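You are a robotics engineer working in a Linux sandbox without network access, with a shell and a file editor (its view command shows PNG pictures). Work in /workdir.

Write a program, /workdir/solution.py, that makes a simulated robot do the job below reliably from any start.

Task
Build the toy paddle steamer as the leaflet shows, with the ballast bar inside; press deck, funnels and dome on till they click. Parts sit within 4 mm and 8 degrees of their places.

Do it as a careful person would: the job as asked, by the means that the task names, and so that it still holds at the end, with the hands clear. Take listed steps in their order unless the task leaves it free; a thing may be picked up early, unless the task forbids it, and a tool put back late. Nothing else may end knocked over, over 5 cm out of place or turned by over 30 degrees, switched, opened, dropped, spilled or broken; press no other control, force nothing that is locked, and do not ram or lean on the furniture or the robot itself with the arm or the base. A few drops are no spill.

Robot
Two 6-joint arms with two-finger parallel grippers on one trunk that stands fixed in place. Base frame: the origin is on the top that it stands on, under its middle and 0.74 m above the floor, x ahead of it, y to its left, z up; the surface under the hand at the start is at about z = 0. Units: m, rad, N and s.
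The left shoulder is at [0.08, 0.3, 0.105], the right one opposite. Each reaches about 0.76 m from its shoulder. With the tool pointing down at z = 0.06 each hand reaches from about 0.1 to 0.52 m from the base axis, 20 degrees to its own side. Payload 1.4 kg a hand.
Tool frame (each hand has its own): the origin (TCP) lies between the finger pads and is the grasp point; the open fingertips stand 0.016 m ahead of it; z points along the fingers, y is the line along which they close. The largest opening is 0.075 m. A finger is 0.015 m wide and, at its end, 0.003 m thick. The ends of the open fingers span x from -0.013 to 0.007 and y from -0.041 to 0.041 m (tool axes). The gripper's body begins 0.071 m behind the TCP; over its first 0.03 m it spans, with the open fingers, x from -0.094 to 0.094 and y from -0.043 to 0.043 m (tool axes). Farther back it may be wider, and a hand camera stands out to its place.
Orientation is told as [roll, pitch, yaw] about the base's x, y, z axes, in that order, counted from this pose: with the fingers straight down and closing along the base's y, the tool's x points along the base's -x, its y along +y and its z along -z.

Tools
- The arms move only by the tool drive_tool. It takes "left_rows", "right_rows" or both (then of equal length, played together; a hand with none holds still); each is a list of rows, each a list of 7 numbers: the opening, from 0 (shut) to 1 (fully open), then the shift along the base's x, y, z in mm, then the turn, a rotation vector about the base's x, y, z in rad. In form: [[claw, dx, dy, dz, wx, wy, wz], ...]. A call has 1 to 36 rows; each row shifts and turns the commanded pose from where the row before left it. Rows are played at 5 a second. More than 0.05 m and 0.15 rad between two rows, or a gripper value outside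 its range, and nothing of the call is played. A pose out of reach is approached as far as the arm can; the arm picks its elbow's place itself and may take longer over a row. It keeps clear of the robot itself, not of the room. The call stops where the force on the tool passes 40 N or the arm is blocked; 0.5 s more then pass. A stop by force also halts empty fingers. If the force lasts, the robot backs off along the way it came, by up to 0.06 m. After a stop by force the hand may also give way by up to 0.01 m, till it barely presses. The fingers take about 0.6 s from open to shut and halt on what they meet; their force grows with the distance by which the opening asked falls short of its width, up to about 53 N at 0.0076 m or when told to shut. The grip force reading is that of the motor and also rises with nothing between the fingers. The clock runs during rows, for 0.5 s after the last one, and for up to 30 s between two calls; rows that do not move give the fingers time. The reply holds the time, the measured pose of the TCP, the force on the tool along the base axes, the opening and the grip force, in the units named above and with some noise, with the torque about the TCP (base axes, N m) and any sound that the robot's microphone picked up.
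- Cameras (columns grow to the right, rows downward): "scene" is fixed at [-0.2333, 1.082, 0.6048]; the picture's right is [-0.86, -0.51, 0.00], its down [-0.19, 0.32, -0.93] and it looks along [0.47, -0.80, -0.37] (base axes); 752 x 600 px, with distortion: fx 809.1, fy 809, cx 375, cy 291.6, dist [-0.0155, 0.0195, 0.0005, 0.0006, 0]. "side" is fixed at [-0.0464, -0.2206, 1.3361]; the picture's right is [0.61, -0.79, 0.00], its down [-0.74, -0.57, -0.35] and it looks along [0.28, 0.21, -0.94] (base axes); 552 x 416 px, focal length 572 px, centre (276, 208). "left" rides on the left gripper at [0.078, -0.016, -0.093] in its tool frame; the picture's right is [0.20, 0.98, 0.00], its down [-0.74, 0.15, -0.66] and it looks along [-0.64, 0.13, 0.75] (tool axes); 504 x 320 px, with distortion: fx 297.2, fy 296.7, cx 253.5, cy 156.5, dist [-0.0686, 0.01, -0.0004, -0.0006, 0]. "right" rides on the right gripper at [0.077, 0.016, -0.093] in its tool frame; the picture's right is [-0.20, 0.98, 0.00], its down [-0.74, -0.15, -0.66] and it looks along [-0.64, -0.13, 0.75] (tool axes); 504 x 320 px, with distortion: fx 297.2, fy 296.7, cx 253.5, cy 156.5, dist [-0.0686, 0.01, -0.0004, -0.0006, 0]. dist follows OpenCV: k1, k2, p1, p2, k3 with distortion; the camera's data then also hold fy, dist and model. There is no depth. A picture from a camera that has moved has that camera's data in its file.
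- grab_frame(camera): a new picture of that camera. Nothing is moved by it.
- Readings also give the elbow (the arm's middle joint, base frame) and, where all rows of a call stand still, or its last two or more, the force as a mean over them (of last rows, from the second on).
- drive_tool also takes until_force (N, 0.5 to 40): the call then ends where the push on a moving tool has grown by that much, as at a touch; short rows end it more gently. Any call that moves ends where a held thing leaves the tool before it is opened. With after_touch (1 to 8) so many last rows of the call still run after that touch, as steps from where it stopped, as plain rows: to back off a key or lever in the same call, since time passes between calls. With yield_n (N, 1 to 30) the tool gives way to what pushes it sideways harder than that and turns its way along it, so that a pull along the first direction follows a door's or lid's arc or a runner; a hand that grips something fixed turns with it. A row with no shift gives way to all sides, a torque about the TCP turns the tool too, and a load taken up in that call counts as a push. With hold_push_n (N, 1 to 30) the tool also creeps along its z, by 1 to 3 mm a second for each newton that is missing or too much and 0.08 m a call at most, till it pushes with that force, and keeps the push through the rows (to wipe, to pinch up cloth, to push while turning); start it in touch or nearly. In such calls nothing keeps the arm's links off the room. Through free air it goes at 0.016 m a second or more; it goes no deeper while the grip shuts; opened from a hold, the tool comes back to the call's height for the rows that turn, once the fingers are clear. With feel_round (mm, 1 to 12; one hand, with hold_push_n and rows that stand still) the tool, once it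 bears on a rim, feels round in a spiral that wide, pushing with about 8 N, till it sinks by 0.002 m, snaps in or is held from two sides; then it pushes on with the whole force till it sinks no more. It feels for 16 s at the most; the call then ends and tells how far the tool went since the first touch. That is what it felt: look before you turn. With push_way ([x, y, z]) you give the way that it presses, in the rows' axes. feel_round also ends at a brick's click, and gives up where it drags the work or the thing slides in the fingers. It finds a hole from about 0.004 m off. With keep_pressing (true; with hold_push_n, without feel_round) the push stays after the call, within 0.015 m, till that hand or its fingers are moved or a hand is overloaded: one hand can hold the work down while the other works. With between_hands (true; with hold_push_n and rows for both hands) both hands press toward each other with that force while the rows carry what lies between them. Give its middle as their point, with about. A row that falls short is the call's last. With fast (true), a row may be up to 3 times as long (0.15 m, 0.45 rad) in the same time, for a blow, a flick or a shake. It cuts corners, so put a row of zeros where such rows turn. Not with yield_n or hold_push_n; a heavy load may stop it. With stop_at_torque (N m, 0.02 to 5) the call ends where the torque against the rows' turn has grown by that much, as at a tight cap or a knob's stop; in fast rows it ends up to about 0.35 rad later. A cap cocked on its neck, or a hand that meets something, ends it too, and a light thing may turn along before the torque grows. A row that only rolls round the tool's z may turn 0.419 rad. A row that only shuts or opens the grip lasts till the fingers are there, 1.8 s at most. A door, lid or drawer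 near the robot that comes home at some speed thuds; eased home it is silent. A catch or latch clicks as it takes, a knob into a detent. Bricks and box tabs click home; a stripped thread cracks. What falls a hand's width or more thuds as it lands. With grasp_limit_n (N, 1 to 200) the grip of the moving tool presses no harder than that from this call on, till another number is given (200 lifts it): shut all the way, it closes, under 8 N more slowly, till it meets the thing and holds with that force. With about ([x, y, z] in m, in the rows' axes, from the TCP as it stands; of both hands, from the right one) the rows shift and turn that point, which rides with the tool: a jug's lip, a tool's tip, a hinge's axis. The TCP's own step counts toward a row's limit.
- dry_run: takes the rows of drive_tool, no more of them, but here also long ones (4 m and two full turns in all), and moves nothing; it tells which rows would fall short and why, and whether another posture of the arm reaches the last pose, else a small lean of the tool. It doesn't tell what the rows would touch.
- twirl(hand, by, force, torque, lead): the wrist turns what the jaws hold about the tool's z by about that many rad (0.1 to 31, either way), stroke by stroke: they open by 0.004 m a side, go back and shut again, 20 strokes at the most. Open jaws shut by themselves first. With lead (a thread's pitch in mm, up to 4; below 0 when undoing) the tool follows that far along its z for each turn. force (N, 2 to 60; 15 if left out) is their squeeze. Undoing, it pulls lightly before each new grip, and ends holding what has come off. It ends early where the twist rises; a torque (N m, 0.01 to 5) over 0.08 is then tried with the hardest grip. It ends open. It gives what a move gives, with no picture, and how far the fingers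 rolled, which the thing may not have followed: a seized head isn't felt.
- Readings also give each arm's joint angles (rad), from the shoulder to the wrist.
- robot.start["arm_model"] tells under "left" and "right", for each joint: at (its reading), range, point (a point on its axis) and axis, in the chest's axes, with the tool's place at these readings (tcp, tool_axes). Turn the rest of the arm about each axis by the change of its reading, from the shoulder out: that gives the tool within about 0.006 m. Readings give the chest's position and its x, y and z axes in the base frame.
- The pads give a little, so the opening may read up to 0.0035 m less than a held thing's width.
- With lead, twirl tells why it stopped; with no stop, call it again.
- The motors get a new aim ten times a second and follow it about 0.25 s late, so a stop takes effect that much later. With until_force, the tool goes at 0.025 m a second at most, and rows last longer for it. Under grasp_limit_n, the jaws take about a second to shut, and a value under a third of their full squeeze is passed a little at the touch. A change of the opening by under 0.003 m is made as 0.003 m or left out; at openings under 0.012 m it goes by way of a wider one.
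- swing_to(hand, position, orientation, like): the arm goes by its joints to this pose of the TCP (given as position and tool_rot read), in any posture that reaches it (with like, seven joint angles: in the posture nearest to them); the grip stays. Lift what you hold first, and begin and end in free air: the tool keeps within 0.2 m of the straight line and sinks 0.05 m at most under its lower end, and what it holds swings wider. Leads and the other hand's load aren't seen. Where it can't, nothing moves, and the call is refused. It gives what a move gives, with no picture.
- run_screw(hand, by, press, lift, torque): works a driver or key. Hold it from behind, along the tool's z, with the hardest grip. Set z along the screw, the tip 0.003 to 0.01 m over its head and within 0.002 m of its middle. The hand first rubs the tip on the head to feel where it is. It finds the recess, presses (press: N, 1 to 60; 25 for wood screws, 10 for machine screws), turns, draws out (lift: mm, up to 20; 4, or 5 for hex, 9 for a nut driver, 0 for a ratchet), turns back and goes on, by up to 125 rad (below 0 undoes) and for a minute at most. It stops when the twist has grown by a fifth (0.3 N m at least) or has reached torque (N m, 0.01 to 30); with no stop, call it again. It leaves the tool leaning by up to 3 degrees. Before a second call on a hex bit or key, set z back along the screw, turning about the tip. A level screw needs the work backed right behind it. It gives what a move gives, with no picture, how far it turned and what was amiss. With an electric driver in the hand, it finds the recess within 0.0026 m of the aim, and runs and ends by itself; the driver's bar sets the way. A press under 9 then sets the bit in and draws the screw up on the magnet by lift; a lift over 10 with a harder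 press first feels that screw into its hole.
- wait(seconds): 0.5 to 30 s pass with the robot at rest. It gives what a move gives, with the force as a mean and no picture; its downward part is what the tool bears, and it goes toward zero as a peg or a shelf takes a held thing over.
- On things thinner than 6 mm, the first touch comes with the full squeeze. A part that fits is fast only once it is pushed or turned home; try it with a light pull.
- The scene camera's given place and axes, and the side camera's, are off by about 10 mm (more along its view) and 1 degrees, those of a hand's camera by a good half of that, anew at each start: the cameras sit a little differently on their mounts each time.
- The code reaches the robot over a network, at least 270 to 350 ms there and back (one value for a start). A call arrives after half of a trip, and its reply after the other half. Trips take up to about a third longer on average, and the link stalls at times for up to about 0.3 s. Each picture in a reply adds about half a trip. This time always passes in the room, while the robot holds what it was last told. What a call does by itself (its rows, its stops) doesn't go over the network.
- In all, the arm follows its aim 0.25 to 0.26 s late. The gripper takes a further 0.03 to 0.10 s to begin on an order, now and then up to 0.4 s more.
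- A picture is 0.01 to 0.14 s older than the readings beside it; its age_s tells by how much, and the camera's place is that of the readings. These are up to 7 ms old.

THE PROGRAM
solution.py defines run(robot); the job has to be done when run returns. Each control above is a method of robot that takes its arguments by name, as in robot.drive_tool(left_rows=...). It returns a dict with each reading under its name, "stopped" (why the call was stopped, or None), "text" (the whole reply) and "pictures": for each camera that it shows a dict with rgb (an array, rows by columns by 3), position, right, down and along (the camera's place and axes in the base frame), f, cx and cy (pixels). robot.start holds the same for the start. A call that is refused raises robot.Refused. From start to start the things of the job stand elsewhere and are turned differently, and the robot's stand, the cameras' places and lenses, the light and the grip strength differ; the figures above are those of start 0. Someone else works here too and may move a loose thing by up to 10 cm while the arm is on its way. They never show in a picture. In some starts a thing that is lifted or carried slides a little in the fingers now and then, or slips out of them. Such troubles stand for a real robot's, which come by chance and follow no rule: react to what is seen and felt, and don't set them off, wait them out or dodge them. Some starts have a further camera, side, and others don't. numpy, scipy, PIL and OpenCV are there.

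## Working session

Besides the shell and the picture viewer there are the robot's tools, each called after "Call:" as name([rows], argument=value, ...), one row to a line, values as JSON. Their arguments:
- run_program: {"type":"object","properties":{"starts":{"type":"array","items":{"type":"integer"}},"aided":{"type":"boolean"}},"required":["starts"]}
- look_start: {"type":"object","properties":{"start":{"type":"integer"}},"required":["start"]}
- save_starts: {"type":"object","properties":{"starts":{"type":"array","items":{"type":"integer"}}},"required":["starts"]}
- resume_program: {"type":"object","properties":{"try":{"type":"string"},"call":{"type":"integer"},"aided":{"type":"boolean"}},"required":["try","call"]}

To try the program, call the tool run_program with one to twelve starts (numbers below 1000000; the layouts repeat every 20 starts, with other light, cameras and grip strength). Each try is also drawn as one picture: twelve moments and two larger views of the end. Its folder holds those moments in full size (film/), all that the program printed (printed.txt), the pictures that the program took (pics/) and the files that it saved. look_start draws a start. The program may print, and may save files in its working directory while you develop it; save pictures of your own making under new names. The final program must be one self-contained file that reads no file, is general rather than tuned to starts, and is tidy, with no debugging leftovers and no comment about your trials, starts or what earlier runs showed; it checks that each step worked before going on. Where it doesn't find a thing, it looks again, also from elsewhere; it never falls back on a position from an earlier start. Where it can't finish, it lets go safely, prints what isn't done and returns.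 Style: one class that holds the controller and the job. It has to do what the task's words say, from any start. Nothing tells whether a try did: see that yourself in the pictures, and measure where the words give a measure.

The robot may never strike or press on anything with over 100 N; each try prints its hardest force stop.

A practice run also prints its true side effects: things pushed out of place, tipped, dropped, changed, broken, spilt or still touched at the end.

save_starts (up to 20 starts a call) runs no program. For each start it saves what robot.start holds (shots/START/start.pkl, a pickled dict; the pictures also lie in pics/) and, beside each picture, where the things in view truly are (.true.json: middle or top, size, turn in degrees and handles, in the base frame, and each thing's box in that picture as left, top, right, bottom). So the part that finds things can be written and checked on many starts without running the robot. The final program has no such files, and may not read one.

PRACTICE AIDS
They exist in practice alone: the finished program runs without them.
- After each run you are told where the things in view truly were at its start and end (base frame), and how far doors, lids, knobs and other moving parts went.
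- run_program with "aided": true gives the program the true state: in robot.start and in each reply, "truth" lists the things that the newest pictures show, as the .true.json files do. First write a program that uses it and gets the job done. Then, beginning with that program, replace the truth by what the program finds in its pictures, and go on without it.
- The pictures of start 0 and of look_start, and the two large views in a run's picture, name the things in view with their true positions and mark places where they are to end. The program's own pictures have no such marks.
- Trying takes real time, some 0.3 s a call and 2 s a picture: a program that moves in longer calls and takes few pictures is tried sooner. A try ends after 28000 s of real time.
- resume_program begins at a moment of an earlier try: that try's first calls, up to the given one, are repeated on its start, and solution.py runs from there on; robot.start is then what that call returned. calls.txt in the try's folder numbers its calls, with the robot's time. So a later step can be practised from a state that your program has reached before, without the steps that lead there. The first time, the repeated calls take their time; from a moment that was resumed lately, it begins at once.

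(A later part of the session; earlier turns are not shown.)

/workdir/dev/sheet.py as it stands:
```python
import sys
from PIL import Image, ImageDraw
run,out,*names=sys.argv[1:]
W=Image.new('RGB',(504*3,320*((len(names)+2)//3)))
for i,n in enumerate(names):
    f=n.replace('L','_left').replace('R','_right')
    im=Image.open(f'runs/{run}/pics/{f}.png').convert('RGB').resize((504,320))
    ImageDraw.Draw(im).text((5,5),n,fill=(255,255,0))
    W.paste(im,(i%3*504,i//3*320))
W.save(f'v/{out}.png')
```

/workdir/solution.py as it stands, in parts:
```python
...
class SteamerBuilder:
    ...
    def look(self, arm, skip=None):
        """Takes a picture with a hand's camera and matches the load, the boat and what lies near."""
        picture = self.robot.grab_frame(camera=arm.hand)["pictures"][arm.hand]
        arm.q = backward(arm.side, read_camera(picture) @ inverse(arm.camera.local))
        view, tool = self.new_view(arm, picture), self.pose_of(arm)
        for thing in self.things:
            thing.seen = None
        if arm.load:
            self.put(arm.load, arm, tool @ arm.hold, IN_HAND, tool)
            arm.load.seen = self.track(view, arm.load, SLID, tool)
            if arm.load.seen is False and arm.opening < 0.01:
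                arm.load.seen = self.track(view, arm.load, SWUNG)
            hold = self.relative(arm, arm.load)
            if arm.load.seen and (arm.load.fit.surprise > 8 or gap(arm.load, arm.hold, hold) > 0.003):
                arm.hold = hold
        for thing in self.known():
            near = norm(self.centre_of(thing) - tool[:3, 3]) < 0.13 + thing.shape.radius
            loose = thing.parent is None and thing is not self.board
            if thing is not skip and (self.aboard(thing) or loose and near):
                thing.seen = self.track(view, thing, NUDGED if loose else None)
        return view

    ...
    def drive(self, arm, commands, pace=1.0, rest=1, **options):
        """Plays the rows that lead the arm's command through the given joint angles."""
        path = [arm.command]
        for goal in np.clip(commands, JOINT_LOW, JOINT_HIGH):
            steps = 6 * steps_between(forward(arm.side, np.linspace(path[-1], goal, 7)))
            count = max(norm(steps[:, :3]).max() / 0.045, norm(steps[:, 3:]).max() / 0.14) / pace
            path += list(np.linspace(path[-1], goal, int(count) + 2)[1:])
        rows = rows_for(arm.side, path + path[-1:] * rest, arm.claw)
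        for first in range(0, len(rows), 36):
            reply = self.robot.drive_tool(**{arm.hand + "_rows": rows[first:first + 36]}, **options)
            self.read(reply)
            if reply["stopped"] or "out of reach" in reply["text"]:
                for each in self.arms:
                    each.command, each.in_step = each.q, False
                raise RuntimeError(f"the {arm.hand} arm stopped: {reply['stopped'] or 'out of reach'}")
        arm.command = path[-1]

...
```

View /workdir/v/m273.png

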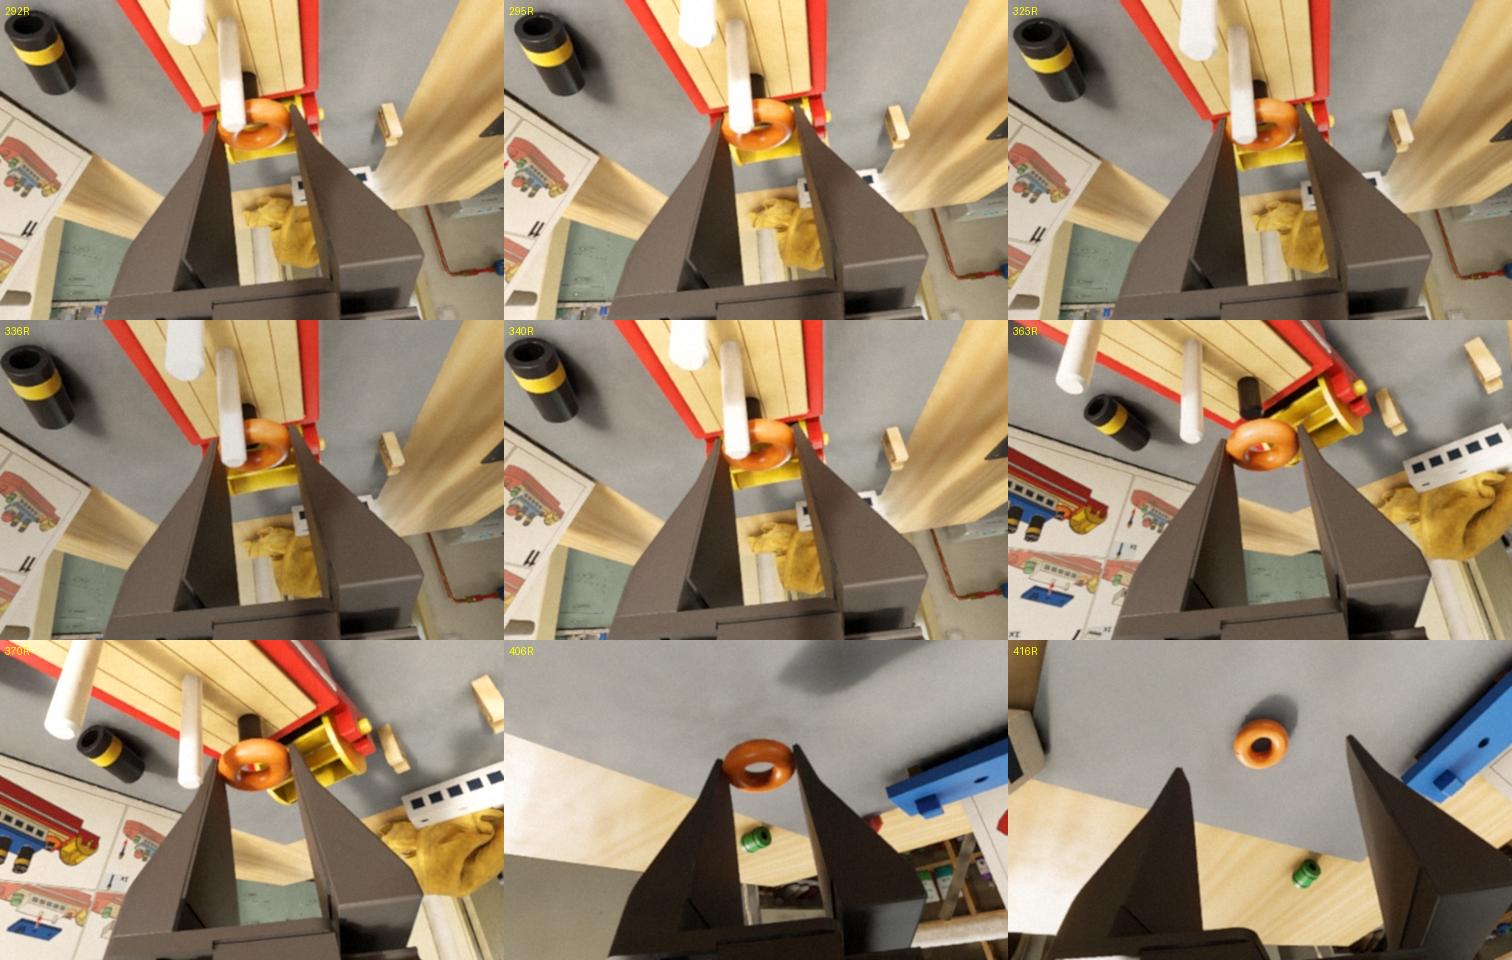

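Call:
run_program(starts=[260,261,262,263,264,265,266,267,268,269])

```text
start 260: the program ran to its end; ended at 1501 s after 803 calls; force stops 0; side effects: none; picture: runs/036_start260/film.png
truly, at the start (base frame, m): ballast bar middle [0.252, 0.201, 0.017], turned -133.0 degrees; paddle wheel middle [0.27, 0.279, 0.036], turned -90.0 degrees; toy cabin middle [0.376, 0.301, 0.023], turned -105.0 degrees; cabin roof middle [0.465, -0.12, 0.03], turned -90.0 degrees; toy wheelhouse middle [0.195, -0.141, 0.024], turned 127.0 degrees; toy lifebuoy middle [0.218, -0.215, 0.014], turned -42.0 degrees; toy barrel middle [0.424, -0.235, 0.022], turned 51.0 degrees; toy mast middle [0.275, -0.11, 0.049], turned -90.0 degrees; toy deck middle [0.465, 0.315, 0.04], turned -90.0 degrees; toy funnel middle [0.456, 0.179, 0.02], turned 143.0 degrees; toy funnel middle [0.433, 0.114, 0.02], turned 11.0 degrees; wheelhouse dome middle [0.513, -0.241, 0.018], turned 46.0 degrees; grey work board middle [0.365, 0.08, 0.02], turned -90.0 degrees; toy hull middle [0.345, 0.081, 0.037], turned -90.0 degrees; paddle steamer leaflet middle [0.615, 0.093, 0.133], turned -90.0 degrees; yellow t-shirt middle [0.324, 0.614, 0.032], its own corners (two of the hem, then the upper outer ends) [[0.235, 0.606, 0.002], [0.309, 0.619, 0.001], [0.368, 0.516, 0.001], [0.265, 0.69, 0.001]], the middle of its top edge [0.411, 0.591, 0.002], 22% lying open
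truly, at the end (base frame, m): ballast bar middle [0.339, 0.092, 0.023], turned -90.0 degrees; paddle wheel middle [0.339, 0.217, 0.043], turned 90.0 degrees; toy cabin middle [0.341, 0.088, 0.063], turned -89.0 degrees; cabin roof middle [0.34, 0.088, 0.088], turned -89.0 degrees; toy wheelhouse middle [0.34, 0.053, 0.105], turned 91.0 degrees; toy lifebuoy middle [0.34, 0.162, 0.054], turned -160.0 degrees; toy barrel middle [0.341, 0.019, 0.062], turned 83.0 degrees; toy mast middle [0.341, -0.025, 0.087], turned 61.0 degrees; toy deck middle [0.34, 0.093, 0.068], turned -90.0 degrees; toy funnel middle [0.34, 0.087, 0.108], turned -179.0 degrees; toy funnel middle [0.34, 0.127, 0.108], turned 63.0 degrees; wheelhouse dome middle [0.34, 0.053, 0.125], turned 48.0 degrees; yellow t-shirt middle [0.324, 0.614, 0.032], its own corners (two of the hem, then the upper outer ends) [[0.235, 0.606, 0.002], [0.309, 0.619, 0.001], [0.368, 0.516, 0.001], [0.265, 0.69, 0.001]], the middle of its top edge [0.411, 0.591, 0.002], 22% lying open; toy hull middle [0.34, 0.087, 0.037], turned -90.0 degrees; grey work board middle [0.365, 0.08, 0.02], turned -90.0 degrees
The steamer is built.

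start 261: the program ran to its end; ended at 1764 s after 850 calls; force stops 0; side effects: none; picture: runs/036_start261/film.png
truly, at the start (base frame, m): ballast bar middle [0.411, 0.377, 0.017], turned 155.0 degrees; paddle wheel middle [0.22, 0.329, 0.036], turned -90.0 degrees; toy cabin middle [0.189, 0.443, 0.023], turned 118.0 degrees; cabin roof middle [0.415, -0.07, 0.03], turned -90.0 degrees; toy wheelhouse middle [0.284, -0.193, 0.028], turned 83.0 degrees; toy lifebuoy middle [0.152, -0.229, 0.01], turned 20.0 degrees; toy barrel middle [0.342, -0.203, 0.022], turned 156.0 degrees; toy mast middle [0.225, -0.06, 0.049], turned -90.0 degrees; toy deck middle [0.454, 0.451, 0.04], turned 175.0 degrees; toy funnel middle [0.397, 0.026, 0.02], turned 37.0 degrees; toy funnel middle [0.437, 0.145, 0.02], turned -95.0 degrees; wheelhouse dome middle [0.461, -0.237, 0.016], turned 97.0 degrees; grey work board middle [0.315, 0.13, 0.02], turned -90.0 degrees; toy hull middle [0.295, 0.131, 0.037], turned -90.0 degrees; paddle steamer leaflet middle [0.573, 0.107, 0.133], turned -90.0 degrees; yellow t-shirt middle [0.274, 0.664, 0.032], its own corners (two of the hem, then the upper outer ends) [[0.185, 0.656, 0.002], [0.259, 0.669, 0.001], [0.318, 0.566, 0.001], [0.215, 0.74, 0.001]], the middle of its top edge [0.361, 0.641, 0.002], 22% lying open
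truly, at the end (base frame, m): ballast bar middle [0.295, 0.139, 0.023], turned 89.0 degrees; paddle wheel middle [0.296, 0.263, 0.043], turned -91.0 degrees; toy cabin middle [0.295, 0.133, 0.063], turned -90.0 degrees; cabin roof middle [0.295, 0.133, 0.088], turned -91.0 degrees; toy wheelhouse middle [0.294, 0.098, 0.105], turned 88.0 degrees; toy lifebuoy middle [0.296, 0.207, 0.054], turned -17.0 degrees; toy barrel middle [0.294, 0.065, 0.062], turned -10.0 degrees; toy mast middle [0.293, 0.021, 0.087], turned 60.0 degrees; toy deck middle [0.295, 0.139, 0.068], turned -91.0 degrees; toy funnel middle [0.295, 0.133, 0.108], turned -152.0 degrees; toy funnel middle [0.295, 0.173, 0.108], turned -135.0 degrees; wheelhouse dome middle [0.294, 0.098, 0.125], turned -85.0 degrees; yellow t-shirt middle [0.274, 0.664, 0.032], its own corners (two of the hem, then the upper outer ends) [[0.185, 0.656, 0.002], [0.259, 0.669, 0.001], [0.318, 0.566, 0.001], [0.215, 0.74, 0.001]], the middle of its top edge [0.361, 0.641, 0.002], 22% lying open; grey work board middle [0.315, 0.13, 0.02], turned -90.0 degrees; toy hull middle [0.295, 0.133, 0.037], turned -91.0 degrees
Mishap: the lifebuoy is not where it was
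The steamer is built.

start 262: the program ran to its end; ended at 1465 s after 801 calls; force stops 0; side effects: none; picture: runs/036_start262/film.png
truly, at the start (base frame, m): ballast bar middle [0.179, 0.142, 0.017], turned -93.0 degrees; paddle wheel middle [0.22, 0.229, 0.036], turned -90.0 degrees; toy cabin middle [0.295, 0.363, 0.023], turned 83.0 degrees; cabin roof middle [0.415, -0.17, 0.03], turned -90.0 degrees; toy wheelhouse middle [0.181, -0.259, 0.028], turned -105.0 degrees; toy lifebuoy middle [0.339, -0.333, 0.013], turned -91.0 degrees; toy barrel middle [0.45, -0.307, 0.022], turned -155.0 degrees; toy mast middle [0.225, -0.16, 0.049], turned -90.0 degrees; toy deck middle [0.395, 0.239, 0.04], turned 96.0 degrees; toy funnel middle [0.409, -0.031, 0.02], turned 7.0 degrees; toy funnel middle [0.282, -0.144, 0.02], turned -175.0 degrees; wheelhouse dome middle [0.256, -0.277, 0.018], turned 149.0 degrees; grey work board middle [0.315, 0.03, 0.02], turned -90.0 degrees; paddle steamer leaflet middle [0.565, 0.03, 0.133], turned -90.0 degrees; yellow t-shirt middle [0.274, 0.564, 0.032], its own corners (two of the hem, then the upper outer ends) [[0.185, 0.556, 0.002], [0.259, 0.569, 0.001], [0.318, 0.466, 0.001], [0.215, 0.64, 0.001]], the middle of its top edge [0.361, 0.541, 0.002], 22% lying open; toy hull middle [0.295, 0.031, 0.037], turned -90.0 degrees
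truly, at the end (base frame, m): ballast bar middle [0.294, 0.041, 0.023], turned -91.0 degrees; paddle wheel middle [0.295, 0.165, 0.043], turned 90.0 degrees; toy cabin middle [0.294, 0.036, 0.063], turned -91.0 degrees; cabin roof middle [0.294, 0.037, 0.088], turned -90.0 degrees; toy wheelhouse middle [0.294, 0.001, 0.105], turned -180.0 degrees; toy lifebuoy middle [0.295, 0.11, 0.054], turned 87.0 degrees; toy barrel middle [0.294, -0.033, 0.062], turned 71.0 degrees; toy mast middle [0.293, -0.077, 0.087], turned -92.0 degrees; toy deck middle [0.294, 0.041, 0.068], turned -90.0 degrees; toy funnel middle [0.294, 0.075, 0.108], turned -152.0 degrees; toy funnel middle [0.294, 0.035, 0.108], turned 179.0 degrees; wheelhouse dome middle [0.294, 0.001, 0.125], turned 134.0 degrees; yellow t-shirt middle [0.274, 0.564, 0.032], its own corners (two of the hem, then the upper outer ends) [[0.185, 0.556, 0.002], [0.259, 0.569, 0.001], [0.318, 0.466, 0.001], [0.215, 0.64, 0.001]], the middle of its top edge [0.361, 0.541, 0.002], 22% lying open
The steamer is built.

start 263: the program ran to its end; ended at 1560 s after 811 calls; force stops 0; side effects: none; picture: runs/036_start263/film.png
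truly, at the start (base frame, m): ballast bar middle [0.312, 0.344, 0.016], turned 25.0 degrees; paddle wheel middle [0.22, 0.179, 0.036], turned -90.0 degrees; toy cabin middle [0.315, 0.25, 0.023], turned -90.0 degrees; cabin roof middle [0.415, -0.22, 0.03], turned -90.0 degrees; toy wheelhouse middle [0.166, -0.291, 0.028], turned 31.0 degrees; toy lifebuoy middle [0.249, -0.385, 0.012], turned 143.0 degrees; toy barrel middle [0.162, -0.409, 0.01], turned 173.0 degrees; toy mast middle [0.225, -0.21, 0.049], turned -90.0 degrees; toy deck middle [0.415, 0.215, 0.04], turned -90.0 degrees; toy funnel middle [0.359, 0.009, 0.02], turned 88.0 degrees; toy funnel middle [0.403, 0.022, 0.02], turned -28.0 degrees; wheelhouse dome middle [0.471, -0.33, 0.016], turned 110.0 degrees; yellow t-shirt middle [0.274, 0.514, 0.032], its own corners (two of the hem, then the upper outer ends) [[0.185, 0.506, 0.002], [0.259, 0.519, 0.001], [0.318, 0.416, 0.001], [0.215, 0.59, 0.001]], the middle of its top edge [0.361, 0.491, 0.002], 22% lying open; toy hull middle [0.295, -0.019, 0.037], turned -90.0 degrees; brown work board middle [0.502, -0.14, -0.087], turned -90.0 degrees; grey work board middle [0.315, -0.02, 0.02], turned -90.0 degrees
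truly, at the end (base frame, m): ballast bar middle [0.292, -0.009, 0.023], turned -90.0 degrees; paddle wheel middle [0.291, 0.114, 0.043], turned -89.0 degrees; toy cabin middle [0.292, -0.015, 0.063], turned -89.0 degrees; cabin roof middle [0.293, -0.015, 0.088], turned -88.0 degrees; toy wheelhouse middle [0.294, -0.051, 0.105], turned 92.0 degrees; toy lifebuoy middle [0.292, 0.059, 0.054], turned -122.0 degrees; toy barrel middle [0.292, -0.084, 0.062], turned -42.0 degrees; toy mast middle [0.293, -0.128, 0.087], turned 150.0 degrees; toy deck middle [0.292, -0.01, 0.068], turned -90.0 degrees; toy funnel middle [0.292, 0.024, 0.108], turned -56.0 degrees; toy funnel middle [0.292, -0.016, 0.108], turned 136.0 degrees; wheelhouse dome middle [0.294, -0.051, 0.125], turned -171.0 degrees; yellow t-shirt middle [0.274, 0.514, 0.032], its own corners (two of the hem, then the upper outer ends) [[0.185, 0.506, 0.002], [0.259, 0.519, 0.001], [0.318, 0.416, 0.001], [0.215, 0.59, 0.001]], the middle of its top edge [0.361, 0.491, 0.002], 22% lying open
The steamer is built.

start 264: the program ran to its end; ended at 1472 s after 759 calls; force stops 0; side effects: none; picture: runs/036_start264/film.png
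truly, at the start (base frame, m): ballast bar middle [0.206, 0.197, 0.017], turned -105.0 degrees; paddle wheel middle [0.22, 0.279, 0.036], turned -90.0 degrees; toy cabin middle [0.275, 0.382, 0.023], turned 85.0 degrees; cabin roof middle [0.415, -0.12, 0.03], turned -90.0 degrees; toy wheelhouse middle [0.197, -0.247, 0.028], turned 178.0 degrees; toy lifebuoy middle [0.258, -0.295, 0.01], turned -159.0 degrees; toy barrel middle [0.151, -0.232, 0.013], turned 31.0 degrees; toy mast middle [0.225, -0.11, 0.049], turned -90.0 degrees; toy deck middle [0.415, 0.315, 0.04], turned -90.0 degrees; toy funnel middle [0.371, -0.208, 0.02], turned -144.0 degrees; toy funnel middle [0.387, -0.03, 0.02], turned -161.0 degrees; wheelhouse dome middle [0.474, -0.262, 0.015], turned 51.0 degrees; paddle steamer leaflet middle [0.569, 0.191, 0.133], turned -91.0 degrees; grey work board middle [0.315, 0.08, 0.02], turned -90.0 degrees; toy hull middle [0.295, 0.081, 0.037], turned -90.0 degrees; yellow t-shirt middle [0.274, 0.614, 0.032], its own corners (two of the hem, then the upper outer ends) [[0.185, 0.606, 0.002], [0.259, 0.619, 0.001], [0.318, 0.516, 0.001], [0.215, 0.69, 0.001]], the middle of its top edge [0.361, 0.591, 0.002], 22% lying open
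truly, at the end (base frame, m): ballast bar middle [0.295, 0.091, 0.023], turned -92.0 degrees; paddle wheel middle [0.297, 0.214, 0.043], turned -90.0 degrees; toy cabin middle [0.295, 0.085, 0.063], turned -91.0 degrees; cabin roof middle [0.295, 0.085, 0.088], turned -91.0 degrees; toy wheelhouse middle [0.295, 0.049, 0.105], turned 179.0 degrees; toy lifebuoy middle [0.296, 0.159, 0.054], turned -69.0 degrees; toy barrel middle [0.294, 0.016, 0.062], turned -2.0 degrees; toy mast middle [0.293, -0.028, 0.087], turned -76.0 degrees; toy deck middle [0.295, 0.09, 0.068], turned -91.0 degrees; toy funnel middle [0.295, 0.084, 0.108], turned -120.0 degrees; toy funnel middle [0.296, 0.124, 0.108], turned 166.0 degrees; wheelhouse dome middle [0.295, 0.049, 0.125], turned 153.0 degrees; yellow t-shirt middle [0.274, 0.614, 0.032], its own corners (two of the hem, then the upper outer ends) [[0.185, 0.606, 0.002], [0.259, 0.619, 0.001], [0.318, 0.516, 0.001], [0.215, 0.69, 0.001]], the middle of its top edge [0.361, 0.591, 0.002], 22% lying open; paddle steamer leaflet middle [0.569, 0.191, 0.133], turned -91.0 degrees; grey work board middle [0.315, 0.08, 0.02], turned -90.0 degrees; toy hull middle [0.295, 0.085, 0.037], turned -91.0 degrees
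Mishap: the ballast bar is not where it was
The steamer is built.

start 265: the program ran to its end; ended at 1313 s after 656 calls; force stops 0; side effects: none; picture: runs/036_start265/film.png
truly, at the start (base frame, m): ballast bar middle [0.282, 0.226, 0.017], turned -25.0 degrees; paddle wheel middle [0.27, 0.129, 0.036], turned -90.0 degrees; toy cabin middle [0.225, -0.006, 0.023], turned -73.0 degrees; cabin roof middle [0.465, -0.27, 0.03], turned -90.0 degrees; toy wheelhouse middle [0.414, -0.409, 0.028], turned -169.0 degrees; toy lifebuoy middle [0.256, -0.405, 0.014], turned 149.0 degrees; toy barrel middle [0.293, -0.347, 0.022], turned 74.0 degrees; toy mast middle [0.275, -0.26, 0.049], turned -90.0 degrees; toy deck middle [0.427, 0.205, 0.04], turned -14.0 degrees; toy funnel middle [0.447, -0.185, 0.02], turned -99.0 degrees; toy funnel middle [0.392, -0.271, 0.02], turned -178.0 degrees; wheelhouse dome middle [0.349, -0.403, 0.018], turned -122.0 degrees; yellow t-shirt middle [0.324, 0.464, 0.032], its own corners (two of the hem, then the upper outer ends) [[0.235, 0.456, 0.002], [0.309, 0.469, 0.001], [0.368, 0.366, 0.001], [0.265, 0.54, 0.001]], the middle of its top edge [0.411, 0.441, 0.002], 22% lying open; toy hull middle [0.345, -0.069, 0.037], turned -90.0 degrees; grey work board middle [0.365, -0.07, 0.02], turned -90.0 degrees; paddle steamer leaflet middle [0.615, -0.07, 0.133], turned -90.0 degrees
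truly, at the end (base frame, m): ballast bar middle [0.343, -0.062, 0.023], turned -90.0 degrees; paddle wheel middle [0.342, 0.062, 0.043], turned -89.0 degrees; toy cabin middle [0.343, -0.067, 0.063], turned -90.0 degrees; cabin roof middle [0.344, -0.067, 0.088], turned -90.0 degrees; toy wheelhouse middle [0.344, -0.102, 0.105], turned 0.0 degrees; toy lifebuoy middle [0.343, 0.007, 0.054], turned -61.0 degrees; toy barrel middle [0.344, -0.136, 0.062], turned 74.0 degrees; toy mast middle [0.344, -0.18, 0.087], turned -75.0 degrees; toy deck middle [0.344, -0.062, 0.068], turned -90.0 degrees; toy funnel middle [0.344, -0.068, 0.108], turned -165.0 degrees; toy funnel middle [0.344, -0.028, 0.108], turned 48.0 degrees; wheelhouse dome middle [0.344, -0.102, 0.125], turned -78.0 degrees; yellow t-shirt middle [0.324, 0.464, 0.032], its own corners (two of the hem, then the upper outer ends) [[0.235, 0.456, 0.002], [0.309, 0.469, 0.001], [0.368, 0.366, 0.001], [0.265, 0.54, 0.001]], the middle of its top edge [0.411, 0.441, 0.002], 22% lying open; toy hull middle [0.344, -0.068, 0.037], turned -90.0 degrees
The steamer is built.

start 266: the program ran to its end; ended at 1516 s after 719 calls; force stops 0; side effects: none; picture: runs/036_start266/film.png
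truly, at the start (base frame, m): ballast bar middle [0.423, 0.18, 0.017], turned 98.0 degrees; paddle wheel middle [0.22, 0.179, 0.036], turned -90.0 degrees; toy cabin middle [0.148, 0.295, 0.02], turned 99.0 degrees; cabin roof middle [0.415, -0.22, 0.03], turned -90.0 degrees; toy wheelhouse middle [0.434, -0.403, 0.023], turned -104.0 degrees; toy lifebuoy middle [0.179, -0.354, 0.014], turned -147.0 degrees; toy barrel middle [0.176, 0.066, 0.022], turned -75.0 degrees; toy mast middle [0.225, -0.21, 0.049], turned -90.0 degrees; toy deck middle [0.332, 0.279, 0.04], turned 112.0 degrees; toy funnel middle [0.369, 0.073, 0.02], turned 53.0 degrees; toy funnel middle [0.364, -0.104, 0.02], turned -97.0 degrees; wheelhouse dome middle [0.322, -0.376, 0.018], turned 167.0 degrees; yellow t-shirt middle [0.274, 0.514, 0.032], its own corners (two of the hem, then the upper outer ends) [[0.185, 0.506, 0.002], [0.259, 0.519, 0.001], [0.318, 0.416, 0.001], [0.215, 0.59, 0.001]], the middle of its top edge [0.361, 0.491, 0.002], 22% lying open; toy hull middle [0.295, -0.019, 0.037], turned -90.0 degrees; brown work board middle [0.502, -0.14, -0.087], turned -90.0 degrees; grey work board middle [0.315, -0.02, 0.02], turned -90.0 degrees
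truly, at the end (base frame, m): ballast bar middle [0.292, -0.011, 0.023], turned 90.0 degrees; paddle wheel middle [0.29, 0.113, 0.043], turned -89.0 degrees; toy cabin middle [0.292, -0.016, 0.063], turned -90.0 degrees; cabin roof middle [0.293, -0.016, 0.088], turned -89.0 degrees; toy wheelhouse middle [0.293, -0.052, 0.105], turned 1.0 degrees; toy lifebuoy middle [0.291, 0.058, 0.054], turned -27.0 degrees; toy barrel middle [0.293, -0.085, 0.062], turned -90.0 degrees; toy mast middle [0.294, -0.129, 0.087], turned 150.0 degrees; toy deck middle [0.293, -0.011, 0.068], turned -90.0 degrees; toy funnel middle [0.293, -0.017, 0.108], turned -73.0 degrees; toy funnel middle [0.292, 0.023, 0.108], turned -116.0 degrees; wheelhouse dome middle [0.293, -0.052, 0.125], turned -12.0 degrees; yellow t-shirt middle [0.274, 0.514, 0.032], its own corners (two of the hem, then the upper outer ends) [[0.185, 0.506, 0.002], [0.259, 0.519, 0.001], [0.318, 0.416, 0.001], [0.215, 0.59, 0.001]], the middle of its top edge [0.361, 0.491, 0.002], 22% lying open
Mishap: the wheelhouse is not where it was
The steamer is built.

start 267: the program ran to its end; ended at 3745 s after 3498 calls; force stops 0; side effects: none; picture: runs/036_start267/film.png
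truly, at the start (base frame, m): ballast bar middle [0.195, 0.387, 0.01], turned 99.0 degrees; paddle wheel middle [0.27, 0.229, 0.036], turned -90.0 degrees; toy cabin middle [0.474, 0.26, 0.023], turned 99.0 degrees; cabin roof middle [0.465, -0.17, 0.03], turned -90.0 degrees; toy wheelhouse middle [0.195, -0.179, 0.023], turned -169.0 degrees; toy lifebuoy middle [0.379, -0.338, 0.011], turned -13.0 degrees; toy barrel middle [0.292, -0.299, 0.022], turned 124.0 degrees; toy mast middle [0.275, -0.16, 0.049], turned -90.0 degrees; toy deck middle [0.201, 0.096, 0.038], turned -46.0 degrees; toy funnel middle [0.464, -0.02, 0.02], turned 169.0 degrees; toy funnel middle [0.334, -0.264, 0.02], turned -63.0 degrees; wheelhouse dome middle [0.503, -0.298, 0.018], turned 5.0 degrees; grey work board middle [0.365, 0.03, 0.02], turned -90.0 degrees; yellow t-shirt middle [0.324, 0.564, 0.032], its own corners (two of the hem, then the upper outer ends) [[0.235, 0.556, 0.002], [0.309, 0.569, 0.001], [0.368, 0.466, 0.001], [0.265, 0.64, 0.001]], the middle of its top edge [0.411, 0.541, 0.002], 22% lying open; toy hull middle [0.345, 0.031, 0.037], turned -90.0 degrees; paddle steamer leaflet middle [0.624, -0.035, 0.133], turned -90.0 degrees
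truly, at the end (base frame, m): ballast bar middle [0.133, 0.368, 0.01], turned 99.0 degrees; paddle wheel middle [0.27, 0.229, 0.036], turned -90.0 degrees; toy cabin middle [0.474, 0.26, 0.023], turned 99.0 degrees; cabin roof middle [0.465, -0.17, 0.03], turned -90.0 degrees; toy wheelhouse middle [0.195, -0.179, 0.023], turned -169.0 degrees; toy lifebuoy middle [0.379, -0.338, 0.011], turned -13.0 degrees; toy barrel middle [0.292, -0.299, 0.022], turned 124.0 degrees; toy mast middle [0.275, -0.16, 0.049], turned -90.0 degrees; toy deck middle [0.201, 0.096, 0.038], turned -46.0 degrees; toy funnel middle [0.464, -0.02, 0.02], turned 169.0 degrees; toy funnel middle [0.334, -0.264, 0.02], turned -63.0 degrees; wheelhouse dome middle [0.503, -0.298, 0.018], turned 5.0 degrees; yellow t-shirt middle [0.324, 0.564, 0.032], its own corners (two of the hem, then the upper outer ends) [[0.235, 0.556, 0.002], [0.309, 0.569, 0.001], [0.368, 0.466, 0.001], [0.265, 0.64, 0.001]], the middle of its top edge [0.411, 0.541, 0.002], 22% lying open
Mishap: no hand can get at the ballast bar
Mishap: no hand can get at the ballast bar
Mishap: the left arm stopped: stopped in row 14 (left hand): the arm was blocked (arm near the robot's body); the commanded pose is now the measured one
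Mishap: no hand can get at the ballast bar
Mishap: no hand can get at the ballast bar
Mishap: no hand can get at the ballast bar
Mishap: no hand can get at the ballast bar
Mishap: no hand can get at the ballast bar
Mishap: no hand can get at the ballast bar
Mishap: no hand can get at the ballast bar
Mishap: no hand can get at the ballast bar
Mishap: no hand can get at the ballast bar
Mishap: no hand can get at the ballast bar
Mishap: no hand can get at the ballast bar
Mishap: no hand can get at the ballast bar
Mishap: no hand can get at the ballast bar
Mishap: no hand can get at the ballast bar
Mishap: no hand can get at the ballast bar
Mishap: no hand can get at the ballast bar
Mishap: no hand can get at the ballast bar
Mishap: no hand can get at the ballast bar
Mishap: no hand can get at the ballast bar
Mishap: no hand can get at the ballast bar
Mishap: no hand can get at the ballast bar
Mishap: no hand can get at the ballast bar
Not on, or not heard to click: ballast bar, paddle wheel, deck, lifebuoy, barrel, cabin, roof, rear funnel, front funnel, wheelhouse, dome, mast

start 268: the program ran to its end; ended at 1489 s after 772 calls; force stops 0; side effects: none; picture: runs/036_start268/film.png
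truly, at the start (base frame, m): ballast bar middle [0.216, 0.323, 0.017], turned -69.0 degrees; paddle wheel middle [0.22, 0.179, 0.036], turned -90.0 degrees; toy cabin middle [0.324, 0.224, 0.023], turned 107.0 degrees; cabin roof middle [0.415, -0.22, 0.03], turned -90.0 degrees; toy wheelhouse middle [0.349, -0.361, 0.028], turned 158.0 degrees; toy lifebuoy middle [0.212, -0.375, 0.014], turned 59.0 degrees; toy barrel middle [0.258, -0.262, 0.022], turned -54.0 degrees; toy mast middle [0.225, -0.21, 0.049], turned -90.0 degrees; toy deck middle [0.434, 0.312, 0.04], turned -98.0 degrees; toy funnel middle [0.425, -0.034, 0.02], turned -172.0 degrees; toy funnel middle [0.416, -0.116, 0.02], turned -23.0 degrees; wheelhouse dome middle [0.426, -0.386, 0.016], turned -156.0 degrees; yellow t-shirt middle [0.274, 0.514, 0.032], its own corners (two of the hem, then the upper outer ends) [[0.185, 0.506, 0.002], [0.259, 0.519, 0.001], [0.318, 0.416, 0.001], [0.215, 0.59, 0.001]], the middle of its top edge [0.361, 0.491, 0.002], 22% lying open; toy hull middle [0.295, -0.019, 0.037], turned -90.0 degrees; brown work board middle [0.502, -0.14, -0.087], turned -90.0 degrees; paddle steamer leaflet middle [0.57, -0.039, 0.133], turned -90.0 degrees
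truly, at the end (base frame, m): ballast bar middle [0.292, -0.012, 0.023], turned -91.0 degrees; paddle wheel middle [0.292, 0.112, 0.043], turned -90.0 degrees; toy cabin middle [0.293, -0.016, 0.063], turned -90.0 degrees; cabin roof middle [0.293, -0.016, 0.088], turned -89.0 degrees; toy wheelhouse middle [0.294, -0.052, 0.105], turned -179.0 degrees; toy lifebuoy middle [0.292, 0.057, 0.054], turned -61.0 degrees; toy barrel middle [0.292, -0.086, 0.062], turned -83.0 degrees; toy mast middle [0.293, -0.13, 0.087], turned 149.0 degrees; toy deck middle [0.293, -0.012, 0.068], turned -90.0 degrees; toy funnel middle [0.293, 0.022, 0.108], turned 60.0 degrees; toy funnel middle [0.293, -0.018, 0.108], turned -31.0 degrees; wheelhouse dome middle [0.294, -0.052, 0.125], turned -3.0 degrees; yellow t-shirt middle [0.274, 0.514, 0.032], its own corners (two of the hem, then the upper outer ends) [[0.185, 0.506, 0.002], [0.259, 0.519, 0.001], [0.318, 0.416, 0.001], [0.215, 0.59, 0.001]], the middle of its top edge [0.361, 0.491, 0.002], 22% lying open
The steamer is built.

start 269: the program ran to its end; ended at 1349 s after 703 calls; force stops 0; side effects: none; picture: runs/036_start269/film.png
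truly, at the start (base frame, m): ballast bar middle [0.232, 0.13, 0.017], turned 19.0 degrees; paddle wheel middle [0.27, 0.229, 0.036], turned -90.0 degrees; toy cabin middle [0.311, 0.341, 0.023], turned 51.0 degrees; cabin roof middle [0.465, -0.17, 0.03], turned -90.0 degrees; toy wheelhouse middle [0.533, -0.33, 0.024], turned 38.0 degrees; toy lifebuoy middle [0.207, -0.339, 0.01], turned 18.0 degrees; toy barrel middle [0.232, -0.226, 0.022], turned -141.0 degrees; toy mast middle [0.275, -0.16, 0.049], turned -90.0 degrees; toy deck middle [0.438, 0.258, 0.04], turned 81.0 degrees; toy funnel middle [0.555, -0.227, 0.011], turned 103.0 degrees; toy funnel middle [0.454, -0.018, 0.02], turned -133.0 degrees; wheelhouse dome middle [0.285, -0.281, 0.018], turned -32.0 degrees; grey work board middle [0.365, 0.03, 0.02], turned -90.0 degrees; yellow t-shirt middle [0.324, 0.564, 0.032], its own corners (two of the hem, then the upper outer ends) [[0.235, 0.556, 0.002], [0.309, 0.569, 0.001], [0.368, 0.466, 0.001], [0.265, 0.64, 0.001]], the middle of its top edge [0.411, 0.541, 0.002], 22% lying open; toy hull middle [0.345, 0.031, 0.037], turned -90.0 degrees; paddle steamer leaflet middle [0.615, 0.03, 0.133], turned -90.0 degrees
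truly, at the end (base frame, m): ballast bar middle [0.346, 0.038, 0.023], turned -91.0 degrees; paddle wheel middle [0.347, 0.163, 0.043], turned -90.0 degrees; toy cabin middle [0.347, 0.033, 0.063], turned -90.0 degrees; cabin roof middle [0.347, 0.034, 0.088], turned -89.0 degrees; toy wheelhouse middle [0.347, -0.002, 0.105], turned 91.0 degrees; toy lifebuoy middle [0.347, 0.107, 0.054], turned 142.0 degrees; toy barrel middle [0.346, -0.035, 0.062], turned -156.0 degrees; toy mast middle [0.346, -0.08, 0.087], turned -134.0 degrees; toy deck middle [0.346, 0.038, 0.068], turned -90.0 degrees; toy funnel middle [0.346, 0.032, 0.108], turned -81.0 degrees; toy funnel middle [0.346, 0.072, 0.108], turned 139.0 degrees; wheelhouse dome middle [0.347, -0.002, 0.125], turned 13.0 degrees; yellow t-shirt middle [0.324, 0.564, 0.032], its own corners (two of the hem, then the upper outer ends) [[0.235, 0.556, 0.002], [0.309, 0.569, 0.001], [0.368, 0.466, 0.001], [0.265, 0.64, 0.001]], the middle of its top edge [0.411, 0.541, 0.002], 22% lying open
The steamer is built.
```

```bash
cd /workdir && cp solution.py dev/solution_036.py && ls runs/036_start267/pics | grep png | sort -n | head -75 | sed 's/.png//; s/_left/L/; s/_right/R/' | tr '\n' ' '; echo; sed -n 50,420p runs/036_start267/calls.txt | awk '{if ($4!=p) {if (p) print first"-"last, t, p; first=$1; t=$2}; last=$1; p=$4} END {print first"-"last, t, p}' | sed 's/drive_tool/D/; s/grab_frame/G/; s/dry_run/dry/' | tr '\n' ';'
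```

```text
000L 000R 000_scene 000_side 005L 008L 011L 015R 018R 021R 026L 029L 034L 038R 041R 046R 051L 053L 056L 058L 061L 065R 067R 070R 072R 074R 080L 083L 086L 088L 091L 093L 095L 099R 101R 104R 106R 108R 113L 116L 225L 228L 232L 236R 241L 245R 250L 253L 369L 372L 375L 380R 384L 388R 392L 394L 396L 398L 400L 404R 406R 408R 410R 412R 424L 427L 430L 434R 439L 442L 445L 448L 563L 566L 569L 
50-50 135.8 D;51-51 136.2 G;52-52 138.9 D;53-53 139.3 G;54-54 141.5 D;55-55 141.9 G;56-56 146.7 D;57-57 171.0 dry;58-58 173.5 D;59-59 173.9 G;60-60 174.6 dry;61-61 178.7 D;62-62 179.2 G;63-63 185.5 D;64-64 185.9 G;65-65 189.1 D;66-66 189.5 G;67-67 197.7 D;68-68 198.0 G;69-69 200.8 D;70-70 201.1 G;71-71 203.2 D;72-72 203.7 G;73-74 208.4 D;75-75 213.9 G;76-76 217.0 D;77-77 217.4 G;78-78 225.5 D;79-79 225.9 G;80-80 228.7 D;81-81 229.1 G;82-82 231.3 D;83-83 231.7 G;84-84 236.4 D;85-85 240.8 dry;86-86 245.6 D;87-87 245.9 G;88-88 246.6 dry;89-89 252.8 D;90-90 253.1 G;91-190 256.5 dry;191-192 312.0 D;193-193 314.0 dry;194-194 317.1 D;195-195 317.5 G;196-196 318.1 dry;197-197 319.7 D;198-198 320.2 G;199-199 321.5 dry;200-200 325.4 D;201-201 325.8 G;202-202 329.6 D;203-203 330.0 dry;204-204 335.1 D;205-205 335.5 G;206-206 341.0 D;207-207 341.4 dry;208-208 347.1 D;209-209 347.6 G;210-210 353.7 D;211-211 354.1 dry;212-212 357.6 D;213-213 358.0 G;214-214 362.0 D;215-215 362.4 dry;216-216 365.5 D;217-217 365.8 G;218-218 366.5 dry;219-219 368.1 D;220-220 368.4 G;221-328 371.6 dry;329-330 429.9 D;331-331 432.0 dry;332-332 435.2 D;333-333 435.6 G;334-334 436.3 dry;335-335 437.9 D;336-336 438.4 G;337-337 439.7 dry;338-338 443.6 D;339-339 444.0 G;340-340 447.6 D;341-341 448.0 dry;342-342 453.1 D;343-343 453.5 G;344-344 458.9 D;345-345 459.3 dry;346-346 465.0 D;347-347 465.4 G;348-348 471.5 D;349-349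 471.9 dry;350-350 475.4 D;351-351 475.8 G;352-353 479.6 D;354-354 485.1 G;355-355 488.3 D;356-356 488.6 G;357-357 496.8 D;358-358 497.2 G;359-359 499.9 D;360-360 500.3 G;361-361 502.5 D;362-362 502.9 G;363-364 507.6 D;365-365 513.2 G;366-366 516.4 D;367-367 516.7 G;368-368 525.0 D;369-369 525.3 G;370-370 528.0 D;371-371 528.5 G;372-372 530.7 D;373-373 531.0 G;374-374 535.7 D;375-375 552.6 dry;376-377 556.2 D;378-378 561.4 swing_to;379-379 562.9 D;380-380 564.0 swing_to;381-381 564.5 dry;382-382 567.6 D;383-383 568.0 G;384-384 568.7 dry;385-385 570.2 D;386-386 570.6 G;387-387 571.8 dry;388-388 575.6 D;389-389 576.0 G;390-390 580.1 D;391-391 580.5 dry;392-392 585.6 D;393-393 586.0 G;394-394 591.5 D;395-395 591.9 dry;396-396 597.5 D;397-397 597.9 G;398-398 598.7 dry;399-399 602.0 D;400-400 602.4 G;401-401 603.3 dry;402-402 610.5 D;403-403 610.9 G;404-404 611.6 dry;405-405 613.1 D;406-406 613.4 G;407-420 616.5 dry;
```

View /workdir/runs/036_start267/film.png

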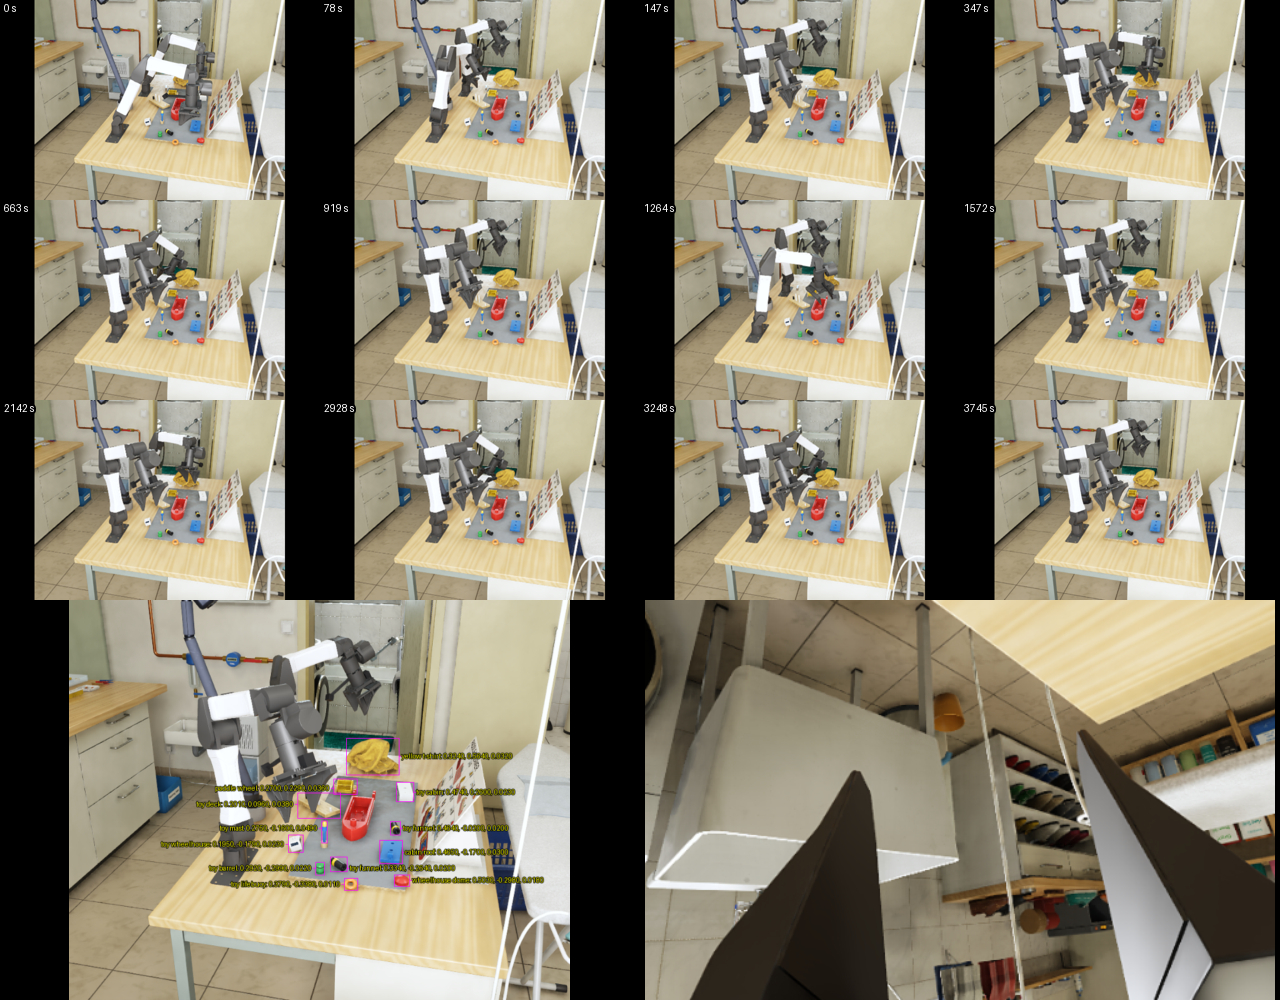

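```bash
cd /workdir && python dev/sheet.py 036_start267 m267 051L 053L 080L 083L 113L 116L; sed -n 150,308p src/f_find.py
```

```text
                self.travel(arm, q, 0.002)
                views.append(self.look(arm))
            self.travel(arm, PARKED)
        return views

    def viewpoint(self, thing, arms, earlier):
        """The arm and posture for a clear view of a thing, from another side than earlier views."""
        target, radius = self.centre_of(thing), thing.shape.radius
        surroundings = self.surroundings()
        outward, lean, roll = np.mgrid[-0.4:1:0.2, -0.3:0.4:0.3, -1.9:2:0.38].reshape(3, -1)
        options = []
        for arm in arms:
            heading = np.arctan2(target[1] - 0.3 * arm.side, target[0] - 0.06)
            aim = point_of(arm.camera.local, (0.16 + radius) * unit(np.array([0, -0.15, 1])))
            tools = (shift(target) @ turn(Z, heading) @ turn(Y, -outward) @ turn(X, lean)
                     @ turn(Z, roll) @ FINGERS_DOWN @ shift(-aim))
            q = self.readings_for(arm, tools)
            sight = unit(point_of(tools, arm.camera.local[:3, 3]) - target)
            line = target + sight[:, None] * (radius + np.linspace(0.012, 0.15, 15))[:, None]
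            cost = (3 * np.abs(np.arcsin(sight[:, 2]) - 0.9) + 0.15 * norm(q - arm.q)
                    + 100 * np.maximum(0.05 - joint_room(q), 0)
                    + ramp(self.at_work.tries, 2, 6) * self.dice.random(len(q))
                    + 20 * ramp(self.clearance(arm, tools, surroundings), 0.025, 0.005)
                    + 2 * ramp(surroundings.query(line, eps=0.1)[0].min(axis=1), 0.012, 0.002))
            for view in earlier:
                cost += 4 * ramp(sight @ unit(view.camera[:3, 3] - target), 0.6, 1)
            options += [(cost[some], arm, tools[some]) for some in np.argsort(cost)[np.arange(12)**2]]
        for _, arm, tool in sorted(options, key=lambda option: option[0]):
            if self.reaches(arm, lifted(tool, [0, 0.04]), FULL_OPENING):
                return arm, self.posture_for(arm, tool)
        raise RuntimeError(f"no camera can get a view of the {thing.name}")

    def view_from_side(self, thing, arms, views, skip=None):
        """Adds a close view of a thing, from a new side, to the views."""
        arm, q = self.viewpoint(thing, arms, views)
        self.travel(arm, q, FULL_OPENING)
        views.append(self.look(arm, skip))

    def steady(self, part, pose):
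        """Tells whether a part can stay in a pose: borne on all sides of its middle, and sunk into nothing."""
        points = apply(pose, part.shape.points)
        gaps = np.minimum(self.height_of(points), self.surroundings(part).query(points, eps=0.1)[0])
        feet = points[gaps < max(gaps.min(), 0) + 0.004] - points.mean(axis=0)
        borne = (feet @ ROUND[:, :3, 0].T).max(axis=0).min() > -0.003
        return borne and gaps.min() > -0.008 and not buried(part.shape, pose, self.solids(part))

    def examine(self, part, pose):
        """Looks closely at where a part seems to be till it is clear how it lies; tells whether it is there."""
        def rank(result):
            usual = ramp(((result.pose @ part.twins)[:, 2, :3] @ part.rests[:part.usual, 2, :3].T).max(), 0.8, 1)
            likely = 0.1 * (result.deviations is LYING_FLAT) + 0.2 * usual + 0.3 * self.steady(part, result.pose)
            return result.evidence * (0.7 + likely)

        self.put(part, None, pose, LYING_ANYHOW)
        centre, views = self.centre_of(part), []
        turned_over = shift(part.shape.centres[0]) @ UPSIDE_DOWN @ shift(-part.shape.centres[0])
        self.view_from_side(part, self.arms, views, skip=part)
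        while len(views) < 4:
            self.view_from_side(part, [views[0].arm], views, skip=part)
            results = self.recognise(part, views, part.rests, lambda places: norm((places - centre)[:, :2]) < 0.03)
            results.append(self.weigh(part, pose, LYING_ANYHOW, views))
            results.sort(key=rank)
            for _ in range(2):
                results.append(self.weigh(part, results[-1].pose @ turned_over, results[-1].deviations, views))
            best = max(results, key=rank)
            rivals = [rank(result) for result in results if gap(part, result.pose, best.pose) > 0.015]
            if best.share < IN_SIGHT or rank(best) > max(rivals, default=0) + 12:
                break
        self.put(part, None, best.pose, best.deviations)
        if best.share > IN_SIGHT + 0.12 * is_steel(part) and self.track(views[-1], part):
            return True
        part.local = None
        return False

    def view_boat(self, views):
        """Adds a view of the boat from a new side to the views; searches for the boat if it is not there."""
        self.view_from_side(self.hull, self.free_arms(), views)
        if not (self.hull.seen or self.find_boat(views) or self.find_boat(views + self.survey())):
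            raise RuntimeError("the boat is nowhere to be seen")

    def whereabouts(self, part):
        """Yields poses where a part may be: where it was, then what a search of the table or the boat turns up."""
        if part.local is not None:
            yield self.pose_of(part)
        for guess in self.recognise(part, self.survey(), part.rests, self.within_reach)[:4]:
            yield guess.pose
        views = []
        for _ in range(3):
            self.view_boat(views)
        for guess in self.recognise(part, views, part.rests, self.over_boat, on_boat=True)[:2]:
            yield guess.pose

    def locate(self, part):
        if not any(self.examine(part, pose) for pose in self.whereabouts(part)):
            raise RuntimeError(f"the {part.name} is nowhere to be seen")

    def find_boat(self, views):
        """Looks for the hull, with all that is on it, anywhere on the board; tells whether it is there."""
        aboard = [part for part in self.parts if self.aboard(part)]
        placed = [(self.hull, np.eye(4))] + [(part, self.relative(self.hull, part)) for part in aboard]
        boat = item("boat", solid(*[(piece.paint, apply(pose, piece.corners) / MM)
                                    for thing, pose in placed for piece in thing.shape.pieces]))
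        boat.members = [thing.name for thing, _ in placed]
        found = self.recognise(boat, views, boat.rests, self.within_reach)
        found += [self.weigh(boat, guess.pose, SHOVED, views) for guess in found[:4]]
        found.sort(key=lambda guess: -guess.evidence)
        if not found or found[0].share < STILL_THERE:
            return False
        pose = found[0].pose
        pose = shift([*pose[:2, 3], BOARD_TOP]) @ turn(Z, np.arctan2(pose[1, 0], pose[0, 0]))
        self.put(self.hull, None, pose, SHOVED)
        return True

    def find_parts(self, views):
        """Notes where the views show the loose parts, the brightly painted ones first.

        A part whose place is known is only moved on clearly better evidence.
        """
        for part in sorted(self.parts, key=lambda part: part.shape.pieces[0].paint):
            if part.parent is not None:
                continue
            for guess in self.recognise(part, views, part.rests[:part.usual], self.within_reach)[:1]:
                if part.local is not None:
                    old = self.weigh(part, self.pose_of(part), LYING_FLAT, views)
                    if guess.share < IN_SIGHT + 0.1 or guess.evidence < old.evidence + 10:
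                        continue
                self.put(part, None, guess.pose, guess.deviations)

    def first_views(self, lookouts):
        """Pictures from high up, taken while nothing is known about the table."""
        views = []
        for arm in self.arms:
            self.follow(arm, [LOOKOUTS[2]])
            arm.grey = colour_cast(self.robot.grab_frame(camera=arm.hand)["pictures"][arm.hand])
            for q in lookouts:
                self.follow(arm, [q])
                views.append(self.look(arm))
                views[-1].error = FIRST_VIEW_ERROR
            self.follow(arm, [PARKED])
        return views

    def get_bearings(self):
        """Finds the hull, which both arms take their bearings from, and then all other things."""
        for arm in self.arms:
            self.track(self.new_view(arm, self.robot.start["pictures"][arm.hand]), arm.fingers)
        for arm in self.arms:
            arm.claw = 0.002 / FULL_OPENING
            self.follow(arm, [PARKED])
        if not any(self.find_boat(self.first_views(LOOKOUTS[some])) for some in ([2, 1], [0, 3, 4])):
            raise RuntimeError("the hull is nowhere to be seen")
        for arm in self.arms:
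            self.travel(arm, LOOKOUTS[2])
            views = [self.look(arm)]
            for _ in range(2):
                self.view_from_side(self.hull, [arm], views)
        views = self.survey()
        self.find_furniture(views)
        self.find_parts(views)
```

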